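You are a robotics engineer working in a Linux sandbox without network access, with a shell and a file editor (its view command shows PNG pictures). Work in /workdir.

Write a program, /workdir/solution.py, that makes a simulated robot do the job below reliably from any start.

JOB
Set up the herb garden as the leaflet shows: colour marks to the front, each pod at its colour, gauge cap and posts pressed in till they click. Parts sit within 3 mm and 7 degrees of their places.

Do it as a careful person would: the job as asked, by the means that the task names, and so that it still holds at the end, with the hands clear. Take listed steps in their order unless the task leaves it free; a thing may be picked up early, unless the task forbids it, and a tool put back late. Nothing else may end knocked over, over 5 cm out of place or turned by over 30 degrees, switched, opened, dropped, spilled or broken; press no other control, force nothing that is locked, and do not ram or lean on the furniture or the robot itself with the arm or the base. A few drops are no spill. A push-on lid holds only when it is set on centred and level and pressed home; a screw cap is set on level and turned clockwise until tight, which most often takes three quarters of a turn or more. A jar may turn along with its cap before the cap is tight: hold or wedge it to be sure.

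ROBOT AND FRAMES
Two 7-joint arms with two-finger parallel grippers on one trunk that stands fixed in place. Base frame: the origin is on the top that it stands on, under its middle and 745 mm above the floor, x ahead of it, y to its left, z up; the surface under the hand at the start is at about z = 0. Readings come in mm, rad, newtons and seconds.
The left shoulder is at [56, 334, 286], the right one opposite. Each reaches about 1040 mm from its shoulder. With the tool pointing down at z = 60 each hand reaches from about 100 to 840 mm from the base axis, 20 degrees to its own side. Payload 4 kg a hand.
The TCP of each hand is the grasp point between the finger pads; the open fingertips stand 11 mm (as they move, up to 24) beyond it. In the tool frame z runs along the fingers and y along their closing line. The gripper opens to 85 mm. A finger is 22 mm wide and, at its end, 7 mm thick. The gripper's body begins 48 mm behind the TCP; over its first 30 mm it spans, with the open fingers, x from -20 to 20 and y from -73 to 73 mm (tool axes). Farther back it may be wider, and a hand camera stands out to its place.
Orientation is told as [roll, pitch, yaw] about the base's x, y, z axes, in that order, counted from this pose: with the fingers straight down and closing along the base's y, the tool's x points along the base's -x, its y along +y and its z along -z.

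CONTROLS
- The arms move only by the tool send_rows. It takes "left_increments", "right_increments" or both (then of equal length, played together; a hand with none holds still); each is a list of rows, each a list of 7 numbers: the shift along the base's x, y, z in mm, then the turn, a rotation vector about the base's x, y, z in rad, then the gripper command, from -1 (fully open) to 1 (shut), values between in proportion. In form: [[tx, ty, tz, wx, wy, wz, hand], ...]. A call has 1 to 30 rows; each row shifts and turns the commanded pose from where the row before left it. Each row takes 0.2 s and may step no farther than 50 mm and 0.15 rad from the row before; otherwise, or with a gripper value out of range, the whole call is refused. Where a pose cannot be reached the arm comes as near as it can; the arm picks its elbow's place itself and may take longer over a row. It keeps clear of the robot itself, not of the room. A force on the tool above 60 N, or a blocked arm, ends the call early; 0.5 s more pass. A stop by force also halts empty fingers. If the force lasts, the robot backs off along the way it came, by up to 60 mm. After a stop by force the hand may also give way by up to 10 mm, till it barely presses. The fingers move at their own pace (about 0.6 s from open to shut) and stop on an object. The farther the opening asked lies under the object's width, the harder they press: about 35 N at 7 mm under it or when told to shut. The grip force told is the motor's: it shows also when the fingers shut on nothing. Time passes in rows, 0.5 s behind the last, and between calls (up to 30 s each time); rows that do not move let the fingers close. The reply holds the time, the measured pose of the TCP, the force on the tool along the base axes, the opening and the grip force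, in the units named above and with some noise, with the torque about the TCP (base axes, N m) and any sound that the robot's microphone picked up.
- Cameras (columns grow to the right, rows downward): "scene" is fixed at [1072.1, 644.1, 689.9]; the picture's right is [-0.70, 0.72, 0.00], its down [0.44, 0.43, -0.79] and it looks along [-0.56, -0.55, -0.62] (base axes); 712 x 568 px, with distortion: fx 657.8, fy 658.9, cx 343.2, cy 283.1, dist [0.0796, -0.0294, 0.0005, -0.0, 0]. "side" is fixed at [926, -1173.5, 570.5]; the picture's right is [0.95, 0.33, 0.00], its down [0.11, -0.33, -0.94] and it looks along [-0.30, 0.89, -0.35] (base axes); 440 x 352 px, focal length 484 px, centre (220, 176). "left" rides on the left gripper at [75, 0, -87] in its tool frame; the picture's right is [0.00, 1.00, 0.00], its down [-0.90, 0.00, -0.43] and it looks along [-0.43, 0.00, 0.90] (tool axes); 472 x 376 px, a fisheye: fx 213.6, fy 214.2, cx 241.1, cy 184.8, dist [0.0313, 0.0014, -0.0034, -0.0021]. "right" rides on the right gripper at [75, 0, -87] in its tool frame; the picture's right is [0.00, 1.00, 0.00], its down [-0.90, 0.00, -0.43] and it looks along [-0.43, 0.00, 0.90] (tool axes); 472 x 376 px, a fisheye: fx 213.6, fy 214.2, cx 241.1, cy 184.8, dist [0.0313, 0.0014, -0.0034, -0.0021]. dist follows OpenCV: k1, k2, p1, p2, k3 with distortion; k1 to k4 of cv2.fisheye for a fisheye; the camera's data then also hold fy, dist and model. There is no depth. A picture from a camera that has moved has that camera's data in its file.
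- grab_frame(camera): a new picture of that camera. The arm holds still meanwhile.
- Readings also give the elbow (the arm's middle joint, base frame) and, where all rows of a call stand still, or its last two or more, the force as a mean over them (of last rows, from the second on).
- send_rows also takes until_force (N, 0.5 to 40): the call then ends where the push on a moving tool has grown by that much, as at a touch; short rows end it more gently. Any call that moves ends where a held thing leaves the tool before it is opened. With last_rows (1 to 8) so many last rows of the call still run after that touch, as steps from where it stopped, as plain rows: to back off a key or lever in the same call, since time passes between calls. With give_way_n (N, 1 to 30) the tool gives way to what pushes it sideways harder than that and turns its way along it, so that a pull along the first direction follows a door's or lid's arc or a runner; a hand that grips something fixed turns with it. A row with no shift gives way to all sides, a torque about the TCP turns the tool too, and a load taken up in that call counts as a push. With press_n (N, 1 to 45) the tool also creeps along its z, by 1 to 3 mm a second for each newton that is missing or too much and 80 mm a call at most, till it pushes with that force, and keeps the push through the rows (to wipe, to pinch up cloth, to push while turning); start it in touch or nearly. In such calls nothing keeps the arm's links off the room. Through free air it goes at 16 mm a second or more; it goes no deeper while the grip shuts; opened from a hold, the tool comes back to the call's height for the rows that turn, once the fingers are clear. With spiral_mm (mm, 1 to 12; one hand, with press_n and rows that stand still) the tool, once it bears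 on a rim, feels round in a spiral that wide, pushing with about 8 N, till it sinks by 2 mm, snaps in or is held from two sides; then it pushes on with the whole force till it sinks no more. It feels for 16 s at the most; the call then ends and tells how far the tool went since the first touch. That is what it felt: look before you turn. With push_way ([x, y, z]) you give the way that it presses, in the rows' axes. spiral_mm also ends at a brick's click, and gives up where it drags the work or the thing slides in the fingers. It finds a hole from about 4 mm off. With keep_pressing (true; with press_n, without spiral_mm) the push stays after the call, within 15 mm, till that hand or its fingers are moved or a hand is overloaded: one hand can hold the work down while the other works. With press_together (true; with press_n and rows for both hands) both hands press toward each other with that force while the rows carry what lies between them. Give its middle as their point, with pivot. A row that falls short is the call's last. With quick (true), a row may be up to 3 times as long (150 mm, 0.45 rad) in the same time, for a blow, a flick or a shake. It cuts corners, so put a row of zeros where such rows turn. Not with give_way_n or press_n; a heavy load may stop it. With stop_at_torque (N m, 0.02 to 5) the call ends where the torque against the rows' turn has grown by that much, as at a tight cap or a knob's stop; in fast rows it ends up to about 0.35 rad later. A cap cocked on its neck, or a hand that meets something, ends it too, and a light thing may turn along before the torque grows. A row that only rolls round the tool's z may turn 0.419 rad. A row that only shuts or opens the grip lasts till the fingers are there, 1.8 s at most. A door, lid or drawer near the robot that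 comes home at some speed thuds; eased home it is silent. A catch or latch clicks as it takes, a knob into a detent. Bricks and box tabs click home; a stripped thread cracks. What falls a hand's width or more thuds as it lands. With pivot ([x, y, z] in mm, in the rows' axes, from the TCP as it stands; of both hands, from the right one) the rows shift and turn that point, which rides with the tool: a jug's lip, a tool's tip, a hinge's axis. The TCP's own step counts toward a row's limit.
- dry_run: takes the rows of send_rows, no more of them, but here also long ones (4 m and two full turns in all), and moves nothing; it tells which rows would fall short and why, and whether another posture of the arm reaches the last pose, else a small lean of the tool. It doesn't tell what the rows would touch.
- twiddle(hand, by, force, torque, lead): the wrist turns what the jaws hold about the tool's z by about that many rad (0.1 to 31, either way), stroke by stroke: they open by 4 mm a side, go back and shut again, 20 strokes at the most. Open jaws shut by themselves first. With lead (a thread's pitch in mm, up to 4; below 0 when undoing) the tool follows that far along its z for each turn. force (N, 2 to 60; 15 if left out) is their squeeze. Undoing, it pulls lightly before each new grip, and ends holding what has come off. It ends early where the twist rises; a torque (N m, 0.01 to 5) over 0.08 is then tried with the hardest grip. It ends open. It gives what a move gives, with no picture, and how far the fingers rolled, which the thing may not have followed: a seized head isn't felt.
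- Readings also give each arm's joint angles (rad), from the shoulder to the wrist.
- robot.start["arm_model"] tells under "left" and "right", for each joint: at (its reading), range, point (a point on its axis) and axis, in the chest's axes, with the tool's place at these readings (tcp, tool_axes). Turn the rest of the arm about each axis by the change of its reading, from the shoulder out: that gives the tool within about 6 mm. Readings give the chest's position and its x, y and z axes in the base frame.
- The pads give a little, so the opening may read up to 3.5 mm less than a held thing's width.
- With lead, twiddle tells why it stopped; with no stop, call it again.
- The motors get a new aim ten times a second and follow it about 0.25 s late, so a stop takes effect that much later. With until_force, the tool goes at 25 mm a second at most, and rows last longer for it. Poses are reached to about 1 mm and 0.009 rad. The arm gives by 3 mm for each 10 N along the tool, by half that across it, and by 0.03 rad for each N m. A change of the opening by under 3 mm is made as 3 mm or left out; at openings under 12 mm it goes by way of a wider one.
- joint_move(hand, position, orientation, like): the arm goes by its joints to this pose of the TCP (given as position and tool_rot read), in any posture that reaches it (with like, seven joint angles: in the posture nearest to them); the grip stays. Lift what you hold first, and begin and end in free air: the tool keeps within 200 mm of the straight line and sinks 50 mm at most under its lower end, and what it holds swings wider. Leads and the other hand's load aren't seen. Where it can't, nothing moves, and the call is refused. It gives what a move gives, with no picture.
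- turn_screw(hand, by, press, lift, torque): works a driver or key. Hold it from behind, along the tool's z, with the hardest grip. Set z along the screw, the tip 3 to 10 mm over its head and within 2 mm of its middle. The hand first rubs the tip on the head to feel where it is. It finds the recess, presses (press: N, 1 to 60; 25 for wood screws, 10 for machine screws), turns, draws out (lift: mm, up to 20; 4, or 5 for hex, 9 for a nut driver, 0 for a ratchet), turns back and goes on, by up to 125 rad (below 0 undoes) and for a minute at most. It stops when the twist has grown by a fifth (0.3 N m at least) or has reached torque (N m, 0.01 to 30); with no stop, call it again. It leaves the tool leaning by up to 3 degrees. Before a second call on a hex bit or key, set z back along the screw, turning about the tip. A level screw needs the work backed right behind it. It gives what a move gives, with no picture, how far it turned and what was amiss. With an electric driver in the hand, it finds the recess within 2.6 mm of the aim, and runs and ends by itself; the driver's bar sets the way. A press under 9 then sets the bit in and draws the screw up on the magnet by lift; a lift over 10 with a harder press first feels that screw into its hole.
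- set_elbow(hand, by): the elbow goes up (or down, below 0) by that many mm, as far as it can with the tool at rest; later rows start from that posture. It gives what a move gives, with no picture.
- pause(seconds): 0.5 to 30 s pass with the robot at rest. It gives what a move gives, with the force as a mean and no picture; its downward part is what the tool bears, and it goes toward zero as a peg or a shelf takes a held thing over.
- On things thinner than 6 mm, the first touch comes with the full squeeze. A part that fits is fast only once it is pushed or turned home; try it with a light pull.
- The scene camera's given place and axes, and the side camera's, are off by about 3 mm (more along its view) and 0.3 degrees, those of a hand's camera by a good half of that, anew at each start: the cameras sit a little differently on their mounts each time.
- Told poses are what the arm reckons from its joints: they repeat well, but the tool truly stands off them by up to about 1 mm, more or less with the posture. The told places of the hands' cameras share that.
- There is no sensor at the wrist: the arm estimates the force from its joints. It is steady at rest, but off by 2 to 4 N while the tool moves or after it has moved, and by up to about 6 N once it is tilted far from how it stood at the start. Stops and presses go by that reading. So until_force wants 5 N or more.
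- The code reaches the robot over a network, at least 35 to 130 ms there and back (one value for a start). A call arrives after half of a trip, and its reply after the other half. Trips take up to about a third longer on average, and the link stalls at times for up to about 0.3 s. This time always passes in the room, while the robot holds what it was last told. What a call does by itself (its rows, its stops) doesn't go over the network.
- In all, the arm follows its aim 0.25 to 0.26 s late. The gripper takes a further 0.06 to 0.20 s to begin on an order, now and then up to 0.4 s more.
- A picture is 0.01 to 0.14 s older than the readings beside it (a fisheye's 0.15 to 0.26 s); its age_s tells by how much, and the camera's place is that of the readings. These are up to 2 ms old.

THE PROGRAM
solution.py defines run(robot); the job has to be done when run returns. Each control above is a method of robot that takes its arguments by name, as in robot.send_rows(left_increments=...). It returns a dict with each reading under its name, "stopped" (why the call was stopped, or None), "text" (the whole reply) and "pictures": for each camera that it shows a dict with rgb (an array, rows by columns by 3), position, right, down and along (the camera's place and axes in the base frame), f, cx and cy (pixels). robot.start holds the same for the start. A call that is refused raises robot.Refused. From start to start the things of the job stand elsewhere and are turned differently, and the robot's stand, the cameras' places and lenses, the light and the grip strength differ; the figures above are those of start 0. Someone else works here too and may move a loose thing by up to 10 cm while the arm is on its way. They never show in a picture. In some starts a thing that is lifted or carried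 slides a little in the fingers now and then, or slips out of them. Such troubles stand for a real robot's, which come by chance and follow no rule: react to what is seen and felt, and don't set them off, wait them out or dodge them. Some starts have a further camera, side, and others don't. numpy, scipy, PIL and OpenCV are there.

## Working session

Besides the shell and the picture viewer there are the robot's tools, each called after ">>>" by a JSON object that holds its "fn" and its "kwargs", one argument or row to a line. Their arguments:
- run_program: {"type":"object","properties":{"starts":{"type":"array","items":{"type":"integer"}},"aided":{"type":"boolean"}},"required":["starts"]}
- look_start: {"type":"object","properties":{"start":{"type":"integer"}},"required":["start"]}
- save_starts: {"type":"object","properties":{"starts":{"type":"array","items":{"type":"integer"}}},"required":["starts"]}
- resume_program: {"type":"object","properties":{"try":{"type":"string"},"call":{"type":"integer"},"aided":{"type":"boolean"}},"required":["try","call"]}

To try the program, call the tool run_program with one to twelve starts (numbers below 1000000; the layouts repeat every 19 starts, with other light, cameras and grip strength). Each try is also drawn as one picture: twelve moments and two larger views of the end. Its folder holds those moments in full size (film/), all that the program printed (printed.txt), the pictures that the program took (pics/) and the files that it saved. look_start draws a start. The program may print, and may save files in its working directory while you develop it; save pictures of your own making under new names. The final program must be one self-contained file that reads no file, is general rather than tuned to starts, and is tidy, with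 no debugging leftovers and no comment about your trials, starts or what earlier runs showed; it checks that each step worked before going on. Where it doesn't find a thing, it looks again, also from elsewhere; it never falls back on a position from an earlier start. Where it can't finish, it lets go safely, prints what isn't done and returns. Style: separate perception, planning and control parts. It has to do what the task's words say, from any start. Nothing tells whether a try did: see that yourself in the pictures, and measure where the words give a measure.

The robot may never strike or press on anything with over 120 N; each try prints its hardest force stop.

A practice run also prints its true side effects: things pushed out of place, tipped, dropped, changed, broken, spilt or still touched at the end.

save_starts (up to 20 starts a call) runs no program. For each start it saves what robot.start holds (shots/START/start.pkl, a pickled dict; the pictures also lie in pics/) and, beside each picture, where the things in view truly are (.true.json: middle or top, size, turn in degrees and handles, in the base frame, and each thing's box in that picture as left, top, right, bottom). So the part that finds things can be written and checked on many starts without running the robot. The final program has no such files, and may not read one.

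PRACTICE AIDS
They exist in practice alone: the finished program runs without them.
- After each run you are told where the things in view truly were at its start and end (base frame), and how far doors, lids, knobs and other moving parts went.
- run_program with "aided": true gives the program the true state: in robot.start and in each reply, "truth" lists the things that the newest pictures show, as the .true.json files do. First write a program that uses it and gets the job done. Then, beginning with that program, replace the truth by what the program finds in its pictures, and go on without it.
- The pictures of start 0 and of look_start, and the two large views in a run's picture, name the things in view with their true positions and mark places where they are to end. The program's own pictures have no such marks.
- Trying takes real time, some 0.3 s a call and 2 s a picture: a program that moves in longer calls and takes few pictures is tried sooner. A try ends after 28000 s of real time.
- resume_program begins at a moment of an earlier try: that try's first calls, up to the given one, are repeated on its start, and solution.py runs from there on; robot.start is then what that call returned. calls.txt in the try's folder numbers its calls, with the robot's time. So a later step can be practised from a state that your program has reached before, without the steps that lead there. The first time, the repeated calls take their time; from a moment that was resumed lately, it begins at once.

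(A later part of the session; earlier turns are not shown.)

View /workdir/tmp/a.png

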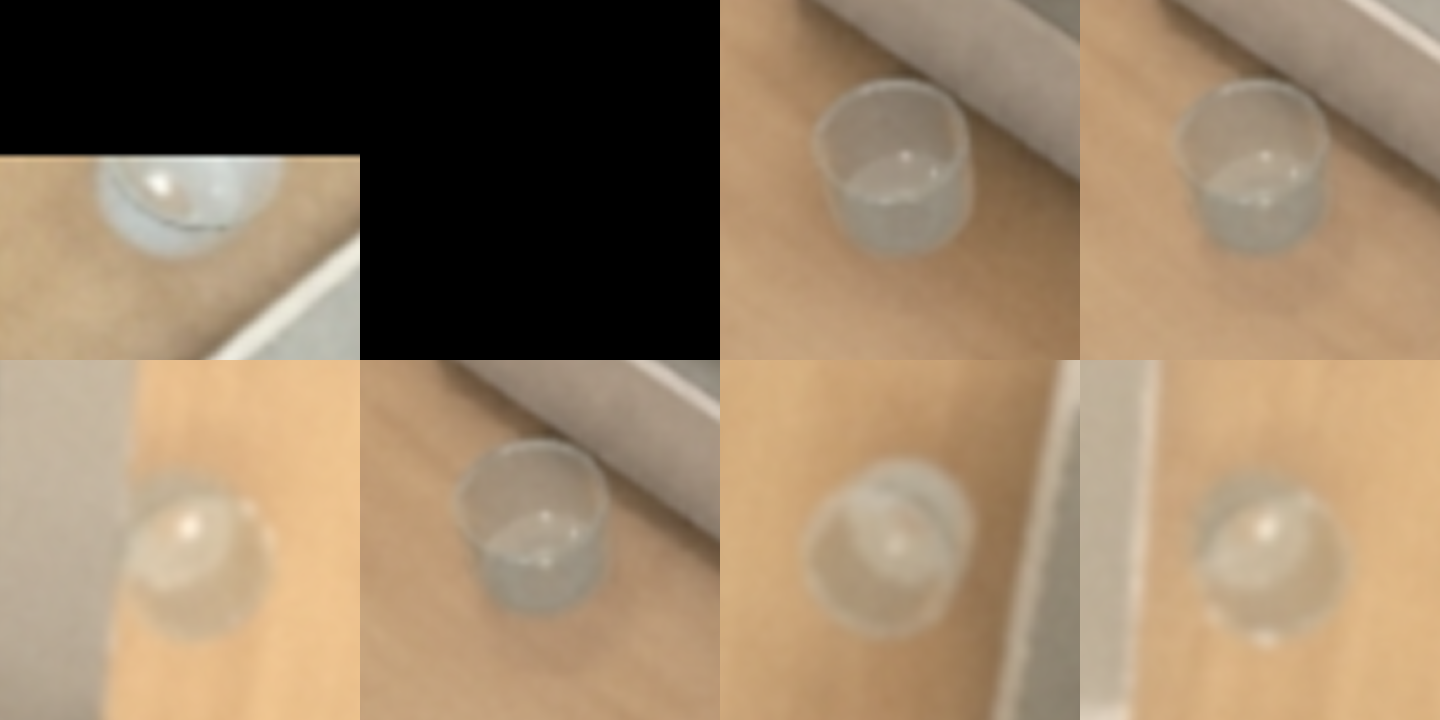

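```bash
cd /workdir && wc -l src/*.py && cat src/10_head.py src/20_models.py
```

```text
  128 src/10_head.py
  142 src/20_models.py
  254 src/30_view.py
  155 src/40_search.py
  248 src/50_scene.py
  275 src/60_plan.py
  184 src/70_control.py
  432 src/80_job.py
 1818 total
"""Assembles the worktop herb garden in the leaflet's order.

Sections: geometry, models (parts and hand), perception, planning, control, job.
Units are mm, rad and N. A pose is a 4 x 4 matrix in the base frame. A part's
frame has its origin in the middle of its underside and z upward; the front of
the tank and of the deck is their -y side.
"""
import copy
from contextlib import suppress
from dataclasses import dataclass, field
from itertools import permutations, product

import cv2
import numpy as np
from scipy import ndimage
from scipy.spatial.transform import Rotation

# ---------------------------------------------------------------------------
# Geometry
# ---------------------------------------------------------------------------

UP = np.array([0.0, 0.0, 1.0])
FINGERS_DOWN = np.diag([-1.0, 1.0, -1.0])


def unit(v):
    return v / (np.linalg.norm(v, axis=-1, keepdims=True) + 1e-12)


def wrap(angle):
    return (angle + np.pi) % (2 * np.pi) - np.pi


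def turn(vector):
    return Rotation.from_rotvec(vector).as_matrix()


def turn_between(first, second):
    """Rotation vector that takes the orientation `first` to `second`."""
    return Rotation.from_matrix(second[:3, :3] @ first[:3, :3].T).as_rotvec()


def make_pose(position, rotation=np.eye(3)):
    pose = np.eye(4)
    pose[:3, :3], pose[:3, 3] = rotation, position
    return pose


def level_pose(x, y, z, yaw=0.0):
    return make_pose([x, y, z], turn(UP * yaw))


def inverse(pose):
    return make_pose(-pose[:3, :3].T @ pose[:3, 3], pose[:3, :3].T)


def squared(pose):
    """The pose without the rounding errors that products of poses pile up."""
    return make_pose(pose[:3, 3], Rotation.from_matrix(pose[:3, :3]).as_matrix())


def levelled(pose, z):
    return level_pose(pose[0, 3], pose[1, 3], z, yaw_of(pose))


def transform(pose, points):
    return np.asarray(points, float) @ pose[:3, :3].T + pose[:3, 3]


def shifted(pose, offset):
    return make_pose(pose[:3, 3] + offset, pose[:3, :3])


def yaw_of(pose):
    return np.arctan2(pose[1, 0], pose[0, 0])


def lean_of(pose):
    return np.arccos(np.clip(pose[2, 2], -1, 1))


def lattice(*axes):
    """All combinations of the given coordinates, one point a row."""
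    return np.stack(np.meshgrid(*axes, indexing="ij"), -1).reshape(-1, len(axes)).astype(float)


def circle(radius, z, x=0.0, y=0.0, count=48):
    angle = np.arange(count) * 2 * np.pi / count
    return np.stack([x + radius * np.cos(angle), y + radius * np.sin(angle), np.full(count, float(z))], 1)


def rectangle(length, width, z, x=0.0, y=0.0):
    return np.array([[x + a * length / 2, y + b * width / 2, z] for a, b in ((1, -1), (1, 1), (-1, 1), (-1, -1))])


def outside_distance(excess):
    """Signed distance from how far a point exceeds a solid's extents (last axis)."""
    return np.linalg.norm(np.maximum(excess, 0), axis=-1) + np.minimum(excess.max(-1), 0)


class Box:
    """A cuboid. `tone` is +1 for things lighter than what is round them, -1 for darker ones."""

    def __init__(self, length, width, bottom, top, tone=0):
        self.middle = np.array([0, 0, (bottom + top) / 2])
        self.half = np.array([length, width, top - bottom]) / 2
        self.vertices = self.middle + self.half * lattice((-1, 1), (-1, 1), (-1, 1))
        self.tone = tone

    def distance(self, points):
        return outside_distance(np.abs(points - self.middle) - self.half)


class Lathe:
    """A convex solid of revolution, from (height, radius) pairs."""

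    def __init__(self, *profile, tone=0):
        self.heights, self.radii = np.array(profile, float).T
        self.vertices = np.vstack([circle(radius, z) for z, radius in profile])
        self.tone = tone

    def distance(self, points):
        z = points[..., 2]
        radial = np.hypot(points[..., 0], points[..., 1]) - np.interp(z, self.heights, self.radii)
        axial = np.maximum(self.heights[0] - z, z - self.heights[-1])
        return outside_distance(np.stack([radial, axial], -1))


# ---------------------------------------------------------------------------
# Models: the parts
# ---------------------------------------------------------------------------

@dataclass
class Shape:
    """Convex solids, and closed lines that show on their top faces, each with its inside's tone."""
    solids: list
    lines: list = field(default_factory=list)
    width: float = 0.0          # across the jaws
    grip_height: float = 0.0    # the fingertips reach down to here
    squeeze: float = 3.0        # the jaws are asked for this much under the width
    round: bool = True
    softness: float = 0.0       # its outline is blurred over about this much

    def __post_init__(self):
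        self.vertices = np.vstack([solid.vertices for solid in self.solids])
        self.height = self.vertices[:, 2].max()
        self.middle = UP * self.height / 2
        self.radius = np.linalg.norm(self.vertices - self.middle, axis=1).max()

    def distance(self, points):
        return np.min([solid.distance(points) for solid in self.solids], axis=0)


def mark_line(x):
    corners = [circle(5, DECK_THICKNESS, x + 13.5 * a, MARK_Y + 3 * b, 16) for a, b in lattice((-1, 1), (-1, 1))]
    corners = np.vstack(corners)
    return corners[cv2.convexHull(corners[:, :2].astype(np.float32), returnPoints=False)[:, 0]]


TANK_HEIGHT = 70.0
TANK_FLOOR = 4.0
LEDGE_HEIGHT = 62.0
POST_XS = (-148.5, 148.5)
DECK_THICKNESS = 8.0
HOLE_XS = (-104.0, -47.0, 47.0, 104.0)
MARK_Y = -37.0
TRAY_FLOOR = 4.0

TANK = Shape([Box(330, 112, 0, TANK_HEIGHT, 1)],
             [(rectangle(330, 112, TANK_HEIGHT), 1), (rectangle(264, 100, TANK_HEIGHT), -1)]
             + [(circle(6.6, TANK_HEIGHT, x), -1) for x in POST_XS], round=False)
DECK = Shape([Box(263, 99, 0, DECK_THICKNESS, None), Lathe((DECK_THICKNESS, 13), (24, 13), tone=None)],
             [(rectangle(263, 99, DECK_THICKNESS), 0)]
             + [(circle(18.25, DECK_THICKNESS, x), 0) for x in HOLE_XS] + [(mark_line(x), -1) for x in HOLE_XS],
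             width=26, grip_height=10, squeeze=8, round=False)
GARDEN = Shape(TANK.solids, [line for line in TANK.lines if line is not TANK.lines[1]]
               + [(loop + UP * LEDGE_HEIGHT, tone) for loop, tone in DECK.lines], round=False)
FLOAT = Shape([Lathe((0, 8), (1, 9), (70, 9), tone=1), Lathe((70, 9), (94, 9))], [(circle(9, 94), 0)],
              width=18, grip_height=83)
CAP = Shape([Lathe((0, 16.3), (41, 16.2)), Lathe((41, 15.8), (44, 15.7), (44.7, 15))], width=32, grip_height=24, squeeze=8)
BASKET = Shape([Lathe((0, 14), (32, 18.4), tone=-1), Lathe((32, 21.6), (41.5, 21.6), (45, 20.2), tone=-1)],
               [(circle(17.7, 45), -1)], width=43, grip_height=34)
POD = Shape([Lathe((0, 10.6), (40, 14.6)), Lathe((40, 14.3), (54, 14.3))], [(circle(14.3, 54), 0)],
            width=28.6, grip_height=44.5)
DOME = Shape([Lathe((0, 23.6), (28, 22.7), (34, 22), (39, 16.3), (42.5, 9.5), (44, 0.5))],
             width=49, grip_height=12, squeeze=4, softness=1.6)
DOME_SHELL = Shape([Lathe((0, 24.2), (28, 24), (32, 22.8), (36, 20), (39, 16.6), (41.5, 12.2), (43, 7.9), (44, 0.5))])
POST = Shape([Lathe((0, 5.5), (1, 6), (20, 6), tone=-1), Lathe((20, 9), (164, 9)), Lathe((164, 6), (172, 6), (176, 4))],
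             width=18, grip_height=134, squeeze=8)
LAMP = Shape([Box(324, 48, 0, 20, 1)], [(rectangle(324, 48, 20), 1)], width=48, grip_height=3, squeeze=8, round=False)
LEAFLET_LEAN = 0.48
LEAFLET = Shape([Box(430, 304, -3, 0, 1)], round=False)


class Body:
    """A thing in the room. It rides with its parent, which is another body or a hand."""

    def __init__(self, name, shape, pose):
        self.name, self.shape = name, shape
        self.parent, self.local = None, pose

    @property
    def pose(self):
        return self.local if self.parent is None else self.parent.pose @ self.local

    @pose.setter
    def pose(self, pose):
        self.local = squared(pose if self.parent is None else inverse(self.parent.pose) @ pose)

    @property
    def middle(self):
        return transform(self.pose, self.shape.middle)

    def attach(self, parent):
        pose, self.parent = self.pose, parent
        self.pose = pose

    def distance(self, points):
        return self.shape.distance(transform(inverse(self.pose), points))

    def hides(self, points, eye):
        """Which of the points lie behind this body."""
        span = np.linalg.norm(eye - points, axis=1)
        sight, offset = unit(eye - points), self.middle - points
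        nearest = (offset * sight).sum(1)
        hidden = np.linalg.norm(offset - sight * nearest[:, None], axis=1) < self.shape.radius + 2
        if hidden.any():
            steps = nearest[hidden, None] + self.shape.radius * np.linspace(-1, 1, 28)
            rays = points[hidden, None] + sight[hidden, None] * np.clip(steps, 4, span[hidden, None])[..., None]
            hidden[hidden] = self.distance(rays).min(1) < 1.0
        return hidden


# ---------------------------------------------------------------------------
# Models: the hand, in its tool frame
# ---------------------------------------------------------------------------

FULL_OPENING = 85.0
PAD_HALF_WIDTH = 11.0
WRIST_LENGTH = 310.0
UPPER_ARM, FOREARM, LINK_RADIUS = 421.0, 314.0, 48.0


def tip_depth(opening):
    """How far the fingertips stand beyond the TCP."""
    return np.sqrt(57.0 ** 2 - (opening / 2 - 5.5) ** 2) - 32.7


def hand_blocks(opening):
    """The corners of the convex pieces of the hand that its own camera sees."""
    gap, tip = opening / 2, tip_depth(opening)
    pieces = [np.vstack([lattice((-11, 11), (gap, gap + 7.5), (tip,)),
                         lattice((-11, 11), (gap, gap + 14.5), (tip - 5, tip - 40))]),
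              np.vstack([lattice((-15, 15), (gap + 2, gap + 22), (tip - 37,)),
                         lattice((-20, 20), (gap, gap + 33), (tip - 46,)), lattice((-20, 20), (6, 74), (-85,))])]
    return pieces + [piece * [1, -1, 1] for piece in pieces] + [lattice((-20, 20), (-30, 30), (-54, -90))]


def hand_balls(opening):
    """The hand and the wrist as balls: rows of x, y, z and radius."""
    gap, tip = opening / 2, tip_depth(opening)
    side = np.vstack([lattice((-11, 0, 11), (gap, gap + 7.5), (tip, tip - 12, tip - 26), (0,)),
                      lattice((-11, 0, 11), (gap + 14,), (tip - 5, tip - 18, tip - 32), (0,)),
                      [[0, gap + 17, tip - 52, 15], [0, gap / 2 + 36, tip / 2 - 66, 15], [0, 53, -80, 15],
                       [0, gap / 2 + 12, -60, 20], [0, 18, -72, 24], [60, 28, -158, 24]]])
    middle = [[0, 0, -115, 41], [-42, 0, -103, 26], [82, 0, -101, 23], [55, 0, -117, 12], [60, 0, -158, 24]]
    wrist = [[0, 0, z, 46] for z in np.linspace(-160, -WRIST_LENGTH - 20, 5)]
    return np.vstack([side, side * [1, -1, 1, 1], middle, wrist])
```

```bash
cd /workdir && cat src/30_view.py src/40_search.py
```

```text
# ---------------------------------------------------------------------------
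# Perception: pictures
# ---------------------------------------------------------------------------

def told_pose(picture):
    left, _, right = np.linalg.svd(np.array([picture["right"], picture["down"], picture["along"]], float).T)
    return make_pose(picture["position"], left @ right)


class View:
    """One picture with its camera. `mount` corrects the camera's told pose."""

    def __init__(self, picture, mount=np.eye(4)):
        self.told = told_pose(picture)
        self.pose = self.told @ mount
        self.focal = np.array([picture["f"], picture.get("fy", picture["f"])], float)
        self.centre = np.array([picture["cx"], picture["cy"]], float)
        self.dist = np.array(picture.get("dist", np.zeros(5)), float)
        self.fisheye = picture.get("model") == "fisheye"
        self.image = cv2.GaussianBlur(np.asarray(picture["rgb"], np.float32), (0, 0), 0.6)
        self.size = np.array(self.image.shape[1::-1])
        self.free = np.zeros(self.image.shape[:2], np.uint8)
        self.free[3:-3, 3:-3] = 1
        if self.fisheye:
            rows, columns = np.indices(self.free.shape)
            self.free[np.hypot(columns - self.size[0] / 2, rows - self.size[1] / 2) > 0.53 * self.size[0]] = 0
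        self.wood = np.zeros(3, np.float32)
        self._maps = {}

    @property
    def eye(self):
        return self.pose[:3, 3]

    def project(self, points):
        local = (points - self.eye) @ self.pose[:3, :3]
        flat, depth, k = local[..., :2], local[..., 2:], self.dist
        if self.fisheye:
            radius = np.linalg.norm(flat, axis=-1, keepdims=True) + 1e-9
            angle = np.minimum(np.arctan2(radius, depth), 1.5)
            square = angle * angle
            bent = angle * (1 + square * (k[0] + square * (k[1] + square * (k[2] + square * k[3]))))
            return flat / radius * bent * self.focal + self.centre
        flat = flat / np.maximum(depth, 1.0)
        square = np.minimum((flat * flat).sum(-1, keepdims=True), 1.5)
        tangential = 2 * flat * (flat @ k[[3, 2]])[..., None] + square * k[[3, 2]]
        return (flat * (1 + square * (k[0] + square * (k[1] + square * k[4]))) + tangential) * self.focal + self.centre

    def at(self, layer, pixels):
        """The values of a picture-sized layer at the nearest pixels."""
        index = np.clip(np.rint(pixels), 0, self.size - 1).astype(np.intp)
        return layer[index[..., 1], index[..., 0]]

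    def shows(self, pixels):
        return self.at(self.free, pixels) > 0

    def hide(self, corners, margin=2):
        """Takes the convex body with these corners out of the picture."""
        spans = corners[:, None, None] + (corners - corners[:, None])[:, :, None] * np.linspace(0, 0.5, 4)[:, None]
        hull = cv2.convexHull(np.rint(self.project(spans.reshape(-1, 3))).clip(-5000, 5000).astype(np.int32))
        cv2.fillConvexPoly(self.free, hull, 0)
        cv2.polylines(self.free, [hull], True, 0, 2 * margin)

    def hide_balls(self, centres, radii):
        ahead = (centres - self.eye) @ self.pose[:3, 2] > 0
        sizes = 1.2 * self.focal[0] * (radii + 4) / np.linalg.norm(centres - self.eye, axis=1)
        for pixel, size in zip(self.project(centres[ahead]), sizes[ahead]):
            cv2.circle(self.free, np.rint(pixel).astype(int).tolist(), int(size) + 1, 0, -1)

    def without(self, bodies):
        """The same picture with these bodies taken out of it."""
        view = copy.copy(self)
        view.free = self.free.copy()
        for body in bodies:
            for solid in body.shape.solids:
                corners = transform(body.pose, solid.vertices[::max(len(solid.vertices) // 24, 1)])
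                if ((corners - self.eye) @ self.pose[:3, 2] > 0).any():
                    view.hide(corners, 1)
        return view

    def cached(self, key, compute):
        if key not in self._maps:
            self._maps[key] = compute()
        return self._maps[key]

    def log_colours(self):
        """Per pixel: log brightness, log red over green, log blue over green."""
        def compute():
            log = np.log(cv2.GaussianBlur(self.image, (0, 0), 0.7) + 3)
            return np.dstack([log.mean(2), log[..., 0] - log[..., 1], log[..., 2] - log[..., 1]])
        return self.cached("log", compute)

    def edge_tensor(self, blur):
        """Per pixel: the xx, xy and yy products of the colour gradient, relative to the brightness."""
        def compute():
            smooth = cv2.GaussianBlur(self.image, (0, 0), blur)
            scale = (1 + blur) / 16 / (smooth.mean(2, keepdims=True) + DARK_LEVEL)
            gx, gy = (cv2.Sobel(smooth, cv2.CV_32F, *order) * scale for order in ((1, 0), (0, 1)))
            return np.dstack([(gx * gx).mean(2), (gx * gy).mean(2), (gy * gy).mean(2)])
        return self.cached(("tensor", blur), compute)


# ---------------------------------------------------------------------------
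# Perception: fitting a shape's edges to pictures
# ---------------------------------------------------------------------------

DARK_LEVEL = 30.0       # added to the brightness, so that grain in the dark makes no edges
CLEAR_EDGE = 0.025      # relative contrast per pixel of an edge that is plain to see
RAY_STEPS = np.geomspace(1.0, 120.0, 16)


def sample_loop(loop, eye, spacing):
    """Points and directions along a closed line, `spacing` rad apart as seen from the eye."""
    ends = np.roll(loop, -1, 0)
    pieces = np.linspace(0, 1, 9)[:-1, None] if len(loop) < 12 else np.zeros((1, 1))
    starts = (loop[:, None] + (ends - loop)[:, None] * pieces).reshape(-1, 3)
    steps = np.roll(starts, -1, 0) - starts
    sight = unit(starts - eye)
    arc = np.r_[0, np.cumsum(np.linalg.norm(np.roll(sight, -1, 0) - sight, axis=1))]
    count = max(12, int(arc[-1] / spacing))
    place = np.interp((np.arange(count) + 0.5) / count * arc[-1], arc, np.arange(len(arc)))
    index = np.minimum(place.astype(int), len(starts) - 1)
    return starts[index] + steps[index] * (place - index)[:, None], unit(steps[index])


def silhouette(solid, eye):
    """The solid's outline from the eye, anticlockwise like the lines drawn on a top face."""
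    sight = unit(solid.vertices - eye)
    ahead = unit(sight.mean(0))
    for _ in range(20):
        ahead = unit(ahead + 0.1 * sight[np.argmin(sight @ ahead)] * ((sight @ ahead).min() < 0.2))
    across = unit(np.cross(ahead, np.eye(3)[np.argmin(np.abs(ahead))]))
    flat = np.stack([sight @ across, sight @ np.cross(across, ahead)], 1) / np.maximum(sight @ ahead, 1e-3)[:, None]
    return solid.vertices[cv2.convexHull(1000 * flat.astype(np.float32), returnPoints=False)[:, 0]]


class Outline:
    """The edges of a shape at a pose that one view should show, as points in the base frame."""

    def __init__(self, shape, pose, view, others=(), spacing=3.0):
        eye = transform(inverse(pose), view.eye)
        loops = [(silhouette(solid, eye), solid.tone, None) for solid in shape.solids if solid.tone is not None]
        loops += [(loop, tone, loop[0, 2]) for loop, tone in shape.lines]
        points, tangents, tones = [], [], []
        for loop, tone, height in loops:
            along, direction = sample_loop(loop, eye, spacing / view.focal[0])
            points.append(along)
            tangents.append(direction)
            tones.append(np.full(len(along), tone if height is None or eye[2] > height else 0))
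        points, tangents, tones = np.vstack(points), np.vstack(tangents), np.concatenate(tones)
        rays = points[:, None] + unit(eye - points)[:, None] * RAY_STEPS[:, None]
        keep = shape.distance(rays).min(1) > -0.4
        points, whole = transform(pose, points), keep.sum()
        keep &= view.shows(view.project(points))
        for other in others:
            keep[keep] = ~other.hides(points[keep], view.eye)
        self.share = keep.sum() / max(whole, 1)
        self.view, self.points, self.tones = view, points[keep], tones[keep]
        self.blur = shape.softness * view.focal[0] / np.linalg.norm(eye - shape.middle)
        self.pixels = view.project(self.points)
        direction = unit(view.project(self.points + 0.1 * tangents[keep] @ pose[:3, :3].T) - self.pixels)
        self.outward = np.stack([-direction[:, 1], direction[:, 0]], 1)

    def score(self, offsets, blur):
        """For each shift of the shape: how well the picture's edges follow the outline (about 0 to 1)."""
        pixels = self.view.project(self.points + offsets[:, None])
        xx, xy, yy = np.moveaxis(self.view.at(self.view.edge_tensor(blur), pixels), -1, 0)
        nx, ny = self.outward.T
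        across = np.sqrt(np.maximum(nx * nx * xx + 2 * nx * ny * xy + ny * ny * yy, 0))
        along = np.sqrt(np.maximum(xx + yy - across * across, 0))
        agreement = (across - along) / (across + along + CLEAR_EDGE)
        return (agreement * self.view.shows(pixels)).sum(1)

    def match(self, reach):
        """For each point: the outward offset (px) of the likeliest edge within reach, and its weight."""
        reach, margin = reach + self.blur / 2, int(4 * self.blur)
        offsets = 0.5 * np.arange(-int(2 * reach) - 3 - margin, int(2 * reach) + 4 + margin)
        sideways = self.outward[:, ::-1] * [1, -1]
        probes = self.pixels[:, None] + self.outward[:, None] * offsets[:, None]
        profile = 0
        for side in (-1, 0, 1):
            where = (probes + side * sideways[:, None]).astype(np.float32)
            profile = profile + cv2.remap(self.view.image, where, None, cv2.INTER_CUBIC, None, cv2.BORDER_REPLICATE) / 3
        if margin:
            profile = ndimage.gaussian_filter1d(profile, 2 * self.blur, axis=1)[:, margin:-margin]
            offsets, probes = offsets[margin:-margin], probes[:, margin:-margin]
        slope = profile[:, :-2] - profile[:, 2:]
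        size = np.sqrt((slope * slope).mean(2))
        contrast = size * np.hypot(1, self.blur) / (profile[:, 1:-1].mean(2) + DARK_LEVEL)
        contrast *= np.where(slope[..., 1:].sum(2) * self.tones[:, None] < 0, 0.25, 1.0)
        before, here, after = size[:, :-2], size[:, 1:-1], size[:, 2:]
        merit = (contrast / (contrast + 2 * CLEAR_EDGE))[:, 1:-1]
        merit *= (here >= before) & (here > after) & self.view.shows(probes[:, 2:-2])
        places = offsets[2:-2] + 0.25 * (before - after) / np.minimum(before - 2 * here + after, -1e-6)
        best = np.argmax(merit * np.exp(-0.5 * (offsets[2:-2] / reach) ** 2), axis=1)[:, None]
        weight = np.take_along_axis(merit, best, 1)[:, 0]
        return np.where(weight > 0, np.take_along_axis(places, best, 1)[:, 0], 0), weight

    def gradient(self):
        """Outward motion in the picture (px) for each mm that a point moves along the base's axes."""
        moved = self.view.project(self.points[:, None] + 0.01 * np.eye(3)) - self.pixels[:, None]
        return (moved * self.outward[:, None]).sum(2) / 0.01


@dataclass
class Fit:
    pose: np.ndarray
    support: float      # share of the outline that lies on an edge
    count: int          # points of the outline in view
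    weakest: float = 0  # the same share among the points that fix it in the level direction where it is least


def fit_shape(shape, pose, views, freedom, others=(), frame=None, reaches=(4, 3, 2, 1.5, 1.5), mount_freedom=None):
    """Moves the shape till its outline lies on the pictures' edges.

    `freedom` is how far it is expected to shift and turn, along the axes and
    about the origin of `frame`. With `mount_freedom` the mount of the views'
    common camera is adjusted as well, in the views themselves.
    """
    frame = make_pose(pose[:3, 3]) if frame is None else frame
    axes, pivot = frame[:3, :3], frame[:3, 3]
    spread = np.r_[freedom, 0.12, np.full(6, 1e-9) if mount_freedom is None else mount_freedom]
    total, start, told = np.zeros(13), pose, [view.pose for view in views]
    for reach in reaches:
        rows, gaps, weights = [], [], []
        for view in views:
            outline = Outline(shape, pose, view, others)
            if len(outline.points) == 0:
                continue
            gap, weight = outline.match(reach)
            slope, camera = outline.gradient(), view.pose[:3, :3]
            rows.append(np.c_[slope @ axes, np.cross(outline.points - pivot - axes @ total[:3], slope) @ axes,
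                              np.where(outline.tones == 0, 1, outline.tones),
                              -slope @ camera, -np.cross(outline.points - view.eye, slope) @ camera] * spread)
            gaps.append(gap)
            weights.append(weight)
        if not rows:
            return Fit(pose, 0.0, 0)
        rows, gaps, weights = np.vstack(rows), np.concatenate(gaps), np.concatenate(weights)
        gaps, count = gaps - rows[:, 6] * total[6] / spread[6], len(gaps)
        step = np.zeros(13)
        for tolerance in np.geomspace(reach / 1.5, reach / 4, 6):
            trust = weights ** 2 / (1 + ((gaps - rows @ step) / tolerance) ** 2) ** 2 * 10 / np.sqrt(count)
            step = np.linalg.solve(rows.T @ (rows * trust[:, None]) + np.eye(13), rows.T @ (trust * gaps) - total / spread)
        agree = (np.abs(gaps - rows @ step) < 0.7) & (weights > 0.15)
        facing = np.abs(unit(rows[:, :2] / spread[:2]) @ circle(1, 0, count=8)[:4, :2].T) ** 4
        support, weakest = agree.mean(), (agree @ facing / (facing.sum(0) + 1)).min()
        total += step * spread
        pose = frame @ make_pose(total[:3], turn(total[3:6])) @ inverse(frame) @ start
        if mount_freedom is not None:
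            for view, before in zip(views, told):
                view.pose = before @ make_pose(total[7:10], turn(total[10:]))
    return Fit(pose, support, count, weakest)


# ---------------------------------------------------------------------------
# Perception: colours, and the search for things
# ---------------------------------------------------------------------------

# log(red / green) and log(blue / green), counted from those of the wooden top
HUES = {"green": (-0.75, -0.35), "red": (0.70, 0.19), "purple": (0.18, 0.80), "yellow": (-0.06, -0.69),
        "orange": (0.40, -0.58), "glossy orange": (0.27, -0.14), "blue": (-0.35, 0.50), "pale": (-0.23, 0.29),
        "grey": (-0.23, 0.29)}
POD_COLOURS = ("green", "purple", "yellow", "red")
WORK_AREA = ((-100.0, 900.0), (-860.0, 860.0))


def ramp(value, low, high):
    return np.clip((value - low) / (high - low), 0, 1)


def wood_colour(view, middle):
    """The colour of the wooden top in this camera, taken round a point on it."""
    spots = lattice(np.arange(-300, 300, 10), np.arange(-300, 300, 10), (0,)) + [*middle[:2], 0]
    pixels = view.project(spots)
    colours = view.at(view.log_colours(), pixels[view.shows(pixels)])
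    colours = colours[(colours[:, 1] - colours[:, 2] > 0.45) & (colours[:, 0] > 3.5)]
    return np.median(colours, axis=0) if len(colours) > 20 else np.float32([4.7, 0.29, -0.4])


def likeness(view, colour):
    """Per pixel, from 0 to 1: how much it looks like the named colour."""
    def compute():
        relative = view.log_colours() - view.wood
        light, hue = relative[..., 0], relative[..., 1:]
        if colour == "dark":
            return ramp(light, -0.7, -1.2) * ramp(hue[..., 1], 0.55, 0.4)
        if colour == "wood":
            return ramp(np.linalg.norm(hue, axis=2), 0.25, 0.15) * ramp(light, -1.0, -0.7)
        aim = np.array(HUES[colour])
        share = hue @ aim / (aim @ aim)
        aside = np.linalg.norm(hue - share[..., None] * aim, axis=2)
        if colour == "pale":
            return ramp(share, 0.35, 0.65) * ramp(share, 1.55, 1.3) * ramp(aside, 0.2, 0.1) * ramp(light, -0.6, -0.2)
        if colour == "blue":
            return ramp(share, 0.7, 0.85) * ramp(aside, 0.2, 0.1) * ramp(light, -1.6, -1.1)
        if colour == "grey":
            return ramp(share, 0.15, 0.4) * ramp(share, 1.6, 1.3) * ramp(aside, 0.2, 0.1) * ramp(light, -1.4, -1.0)
        if colour == "glossy orange":
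            return ramp(share, 0.4, 0.7) * ramp(aside, 0.2, 0.1) * ramp(light, -0.45, -0.25)
        plain = ramp(share, 0.3, 0.65) * ramp(aside, 0.3, 0.15) * ramp(light, -1.5, -1.0)
        return np.maximum(plain, likeness(view, "glossy orange")) if colour == "orange" else plain
    return view.cached(colour, lambda: compute().astype(np.float32))


def seen_colour(views, colour, points):
    """How far the views that show the points agree that they have the colour; NaN if none shows them."""
    total, seen = np.zeros(points.shape[:-1]), np.zeros(points.shape[:-1])
    least = np.ones(points.shape[:-1])
    for view in views:
        pixels = view.project(points)
        shown, value = view.shows(pixels), view.at(likeness(view, colour), pixels)
        total += value * shown
        seen += shown
        least = np.where(shown, np.minimum(least, value), least)
    return np.where(seen > 0, (total / np.maximum(seen, 1) + least) / 2, np.nan)


def slab(length, width, z, x=0.0, y=0.0):
    return lattice(np.linspace(-length, length, int(length / 8) + 2) / 2 + x,
                   np.linspace(-width, width, int(width / 8) + 2) / 2 + y, (z,))


def rim(length, width, z):
    points = slab(length, width, z)
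    return points[(np.abs(points[:, 0]) > length / 2 - 1) | (np.abs(points[:, 1]) > width / 2 - 1)]


def disc(radius, z):
    return np.vstack([circle(radius, z, count=10), circle(radius / 2, z, count=5)])


def leaflet_pattern():
    rows = [(z, z * np.tan(LEAFLET_LEAN)) for z in (15, 90, 165, 240)]
    pattern = [("pale", 0.25, slab(410, 0, z, 0, y)) for z, y in rows]
    pattern += [("pale", -0.15, lattice((-245, -230, 230, 245), (y,), (z,))) for z, y in rows]
    return pattern + [("pale", -0.4, slab(410, 0, 0, 0, -16)), ("pale", -0.3, slab(410, 0, 290, 0, 151))]


def pod_pattern(colour):
    return [(colour, 1, disc(10, 54)), (colour, -1, circle(24, 54, count=12))]


# A pattern lists level sets of points of a standing thing that should (weight
# above 0) or should not (below 0) have a colour.
TANK_PATTERN = [("pale", 0.6, rim(316, 100, 70)), ("pale", 0.4, slab(316, 100, 30)), ("pale", -0.8, rim(354, 136, 70))]
DECK_PATTERN = ([("pale", 0.6, slab(250, 16, 8, 0, 34)), ("pale", -0.3, rim(285, 121, 8)),
                 ("pale", -0.4, np.vstack([disc(10, 8) + [x, 0, 0] for x in HOLE_XS]))]
                + [(colour, 0.6, np.vstack([slab(24, 6, 8, x, MARK_Y) for x in HOLE_XS])) for colour in POD_COLOURS])
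LAMP_PATTERN = [("pale", 1, slab(310, 32, 20)), ("pale", -0.9, rim(350, 76, 20))]
FLOAT_PATTERN = [("orange", 0.5, disc(5, 90)), ("orange", 0.5, disc(5, 77)), ("orange", -1, circle(17, 90, count=12))]
CAP_PATTERN = [("orange", 1, disc(11, 45)), ("orange", -1, circle(26, 45, count=12))]
BASKET_PATTERN = [("dark", 0.6, disc(16, 43)), ("dark", 0.4, disc(10, 12)), ("dark", -0.7, circle(30, 43, count=12))]
DOME_PATTERN = [("pale", 0.6, disc(16, 32)), ("pale", 0.4, disc(16, 12)), ("pale", -0.7, circle(33, 28, count=12))]
POST_PATTERN = [("grey", 0.14, disc(4, z)) for z in (70, 100, 130, 160)] + [("blue", 0.44, circle(16, 0, count=12))]


def pattern_score(views, pattern, pose):
    scores = [seen_colour(views, colour, transform(pose, points)) for colour, _, points in pattern]
    return sum(weight * np.nansum(score) / max(np.isfinite(score).sum(), 1)
               for (_, weight, _), score in zip(pattern, scores))


def scan(views, pattern, floor, area=WORK_AREA, turning=False, count=6, cell=4.0):
    """The poses, standing at the height `floor`, where the pattern suits the pictures best."""
    xs, ys = np.arange(*area[0], cell), np.arange(*area[1], cell)
    layers = []
    for colour, _, points in pattern:
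        spots = lattice(xs, ys, (floor + points[0, 2],)).reshape(len(xs), len(ys), 3)
        layers.append(np.nan_to_num(seen_colour(views, colour, spots)).astype(np.float32))
    half = int(max(np.hypot(*points[:, :2].T).max() for _, _, points in pattern) / cell) + 1
    best, best_yaw = np.full(layers[0].shape, -np.inf), np.zeros(layers[0].shape)
    for yaw in np.radians(np.arange(0, 360, 4)) if turning else [0.0]:
        score = 0
        for layer, (_, weight, points) in zip(layers, pattern):
            kernel = np.zeros((2 * half + 1,) * 2, np.float32)
            index = np.rint(points @ turn(UP * yaw).T / cell).astype(int) + half
            np.add.at(kernel, (index[:, 0], index[:, 1]), weight / len(points))
            score = score + cv2.filter2D(layer, -1, kernel, borderType=cv2.BORDER_CONSTANT)
        best_yaw[score > best] = yaw
        best = np.maximum(best, score)
    best = best + 1e-3 * ndimage.gaussian_filter(best, 2)
    peaks = np.argwhere((best == ndimage.maximum_filter(best, int(36 / cell) | 1)) & (best > 0.1))
    peaks = peaks[np.argsort(-best[tuple(peaks.T)])[:count]]
    return [(best[i, j], level_pose(xs[i], ys[j], floor, best_yaw[i, j])) for i, j in peaks]


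def slide_to_edges(shape, pose, views, span, step, others=()):
    """Tries level shifts within `span`; gives the edge score on which the views agree best, and its pose."""
    steps = np.arange(-span, span + step / 2, step)
    offsets, scores = lattice(steps, steps, (0,)), []
    for view in views:
        per_mm = view.focal[0] / np.linalg.norm(view.eye - pose[:3, 3])
        outline = Outline(shape, pose, view, others, spacing=max(2.0, shape.radius * per_mm / 14))
        if outline.share > 0.3:
            scores.append(outline.score(offsets, 0.6 if step * per_mm < 2 else 1.3) / len(outline.points))
    if not scores:
        return np.nan, pose
    score = (2 * np.mean(scores, 0) + np.min(scores, 0)) / 3
    best = np.argmax(score - 1e-5 * np.linalg.norm(offsets, axis=1))
    return score[best], shifted(pose, offsets[best])


def edge_scan(shape, pose, views, area, others, count, tile=40.0):
    """Like `scan`, for a thing that shows by its outline more than by its colour."""
    results = [slide_to_edges(shape, shifted(pose, [x, y, 0]), views, tile / 2 + 1, 3, others)
               for x, y in lattice(*(np.arange(low + tile / 2, high, tile) for low, high in area))]
    return sorted((result for result in results if result[0] > 0.1), key=lambda result: -result[0])[:count]
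```

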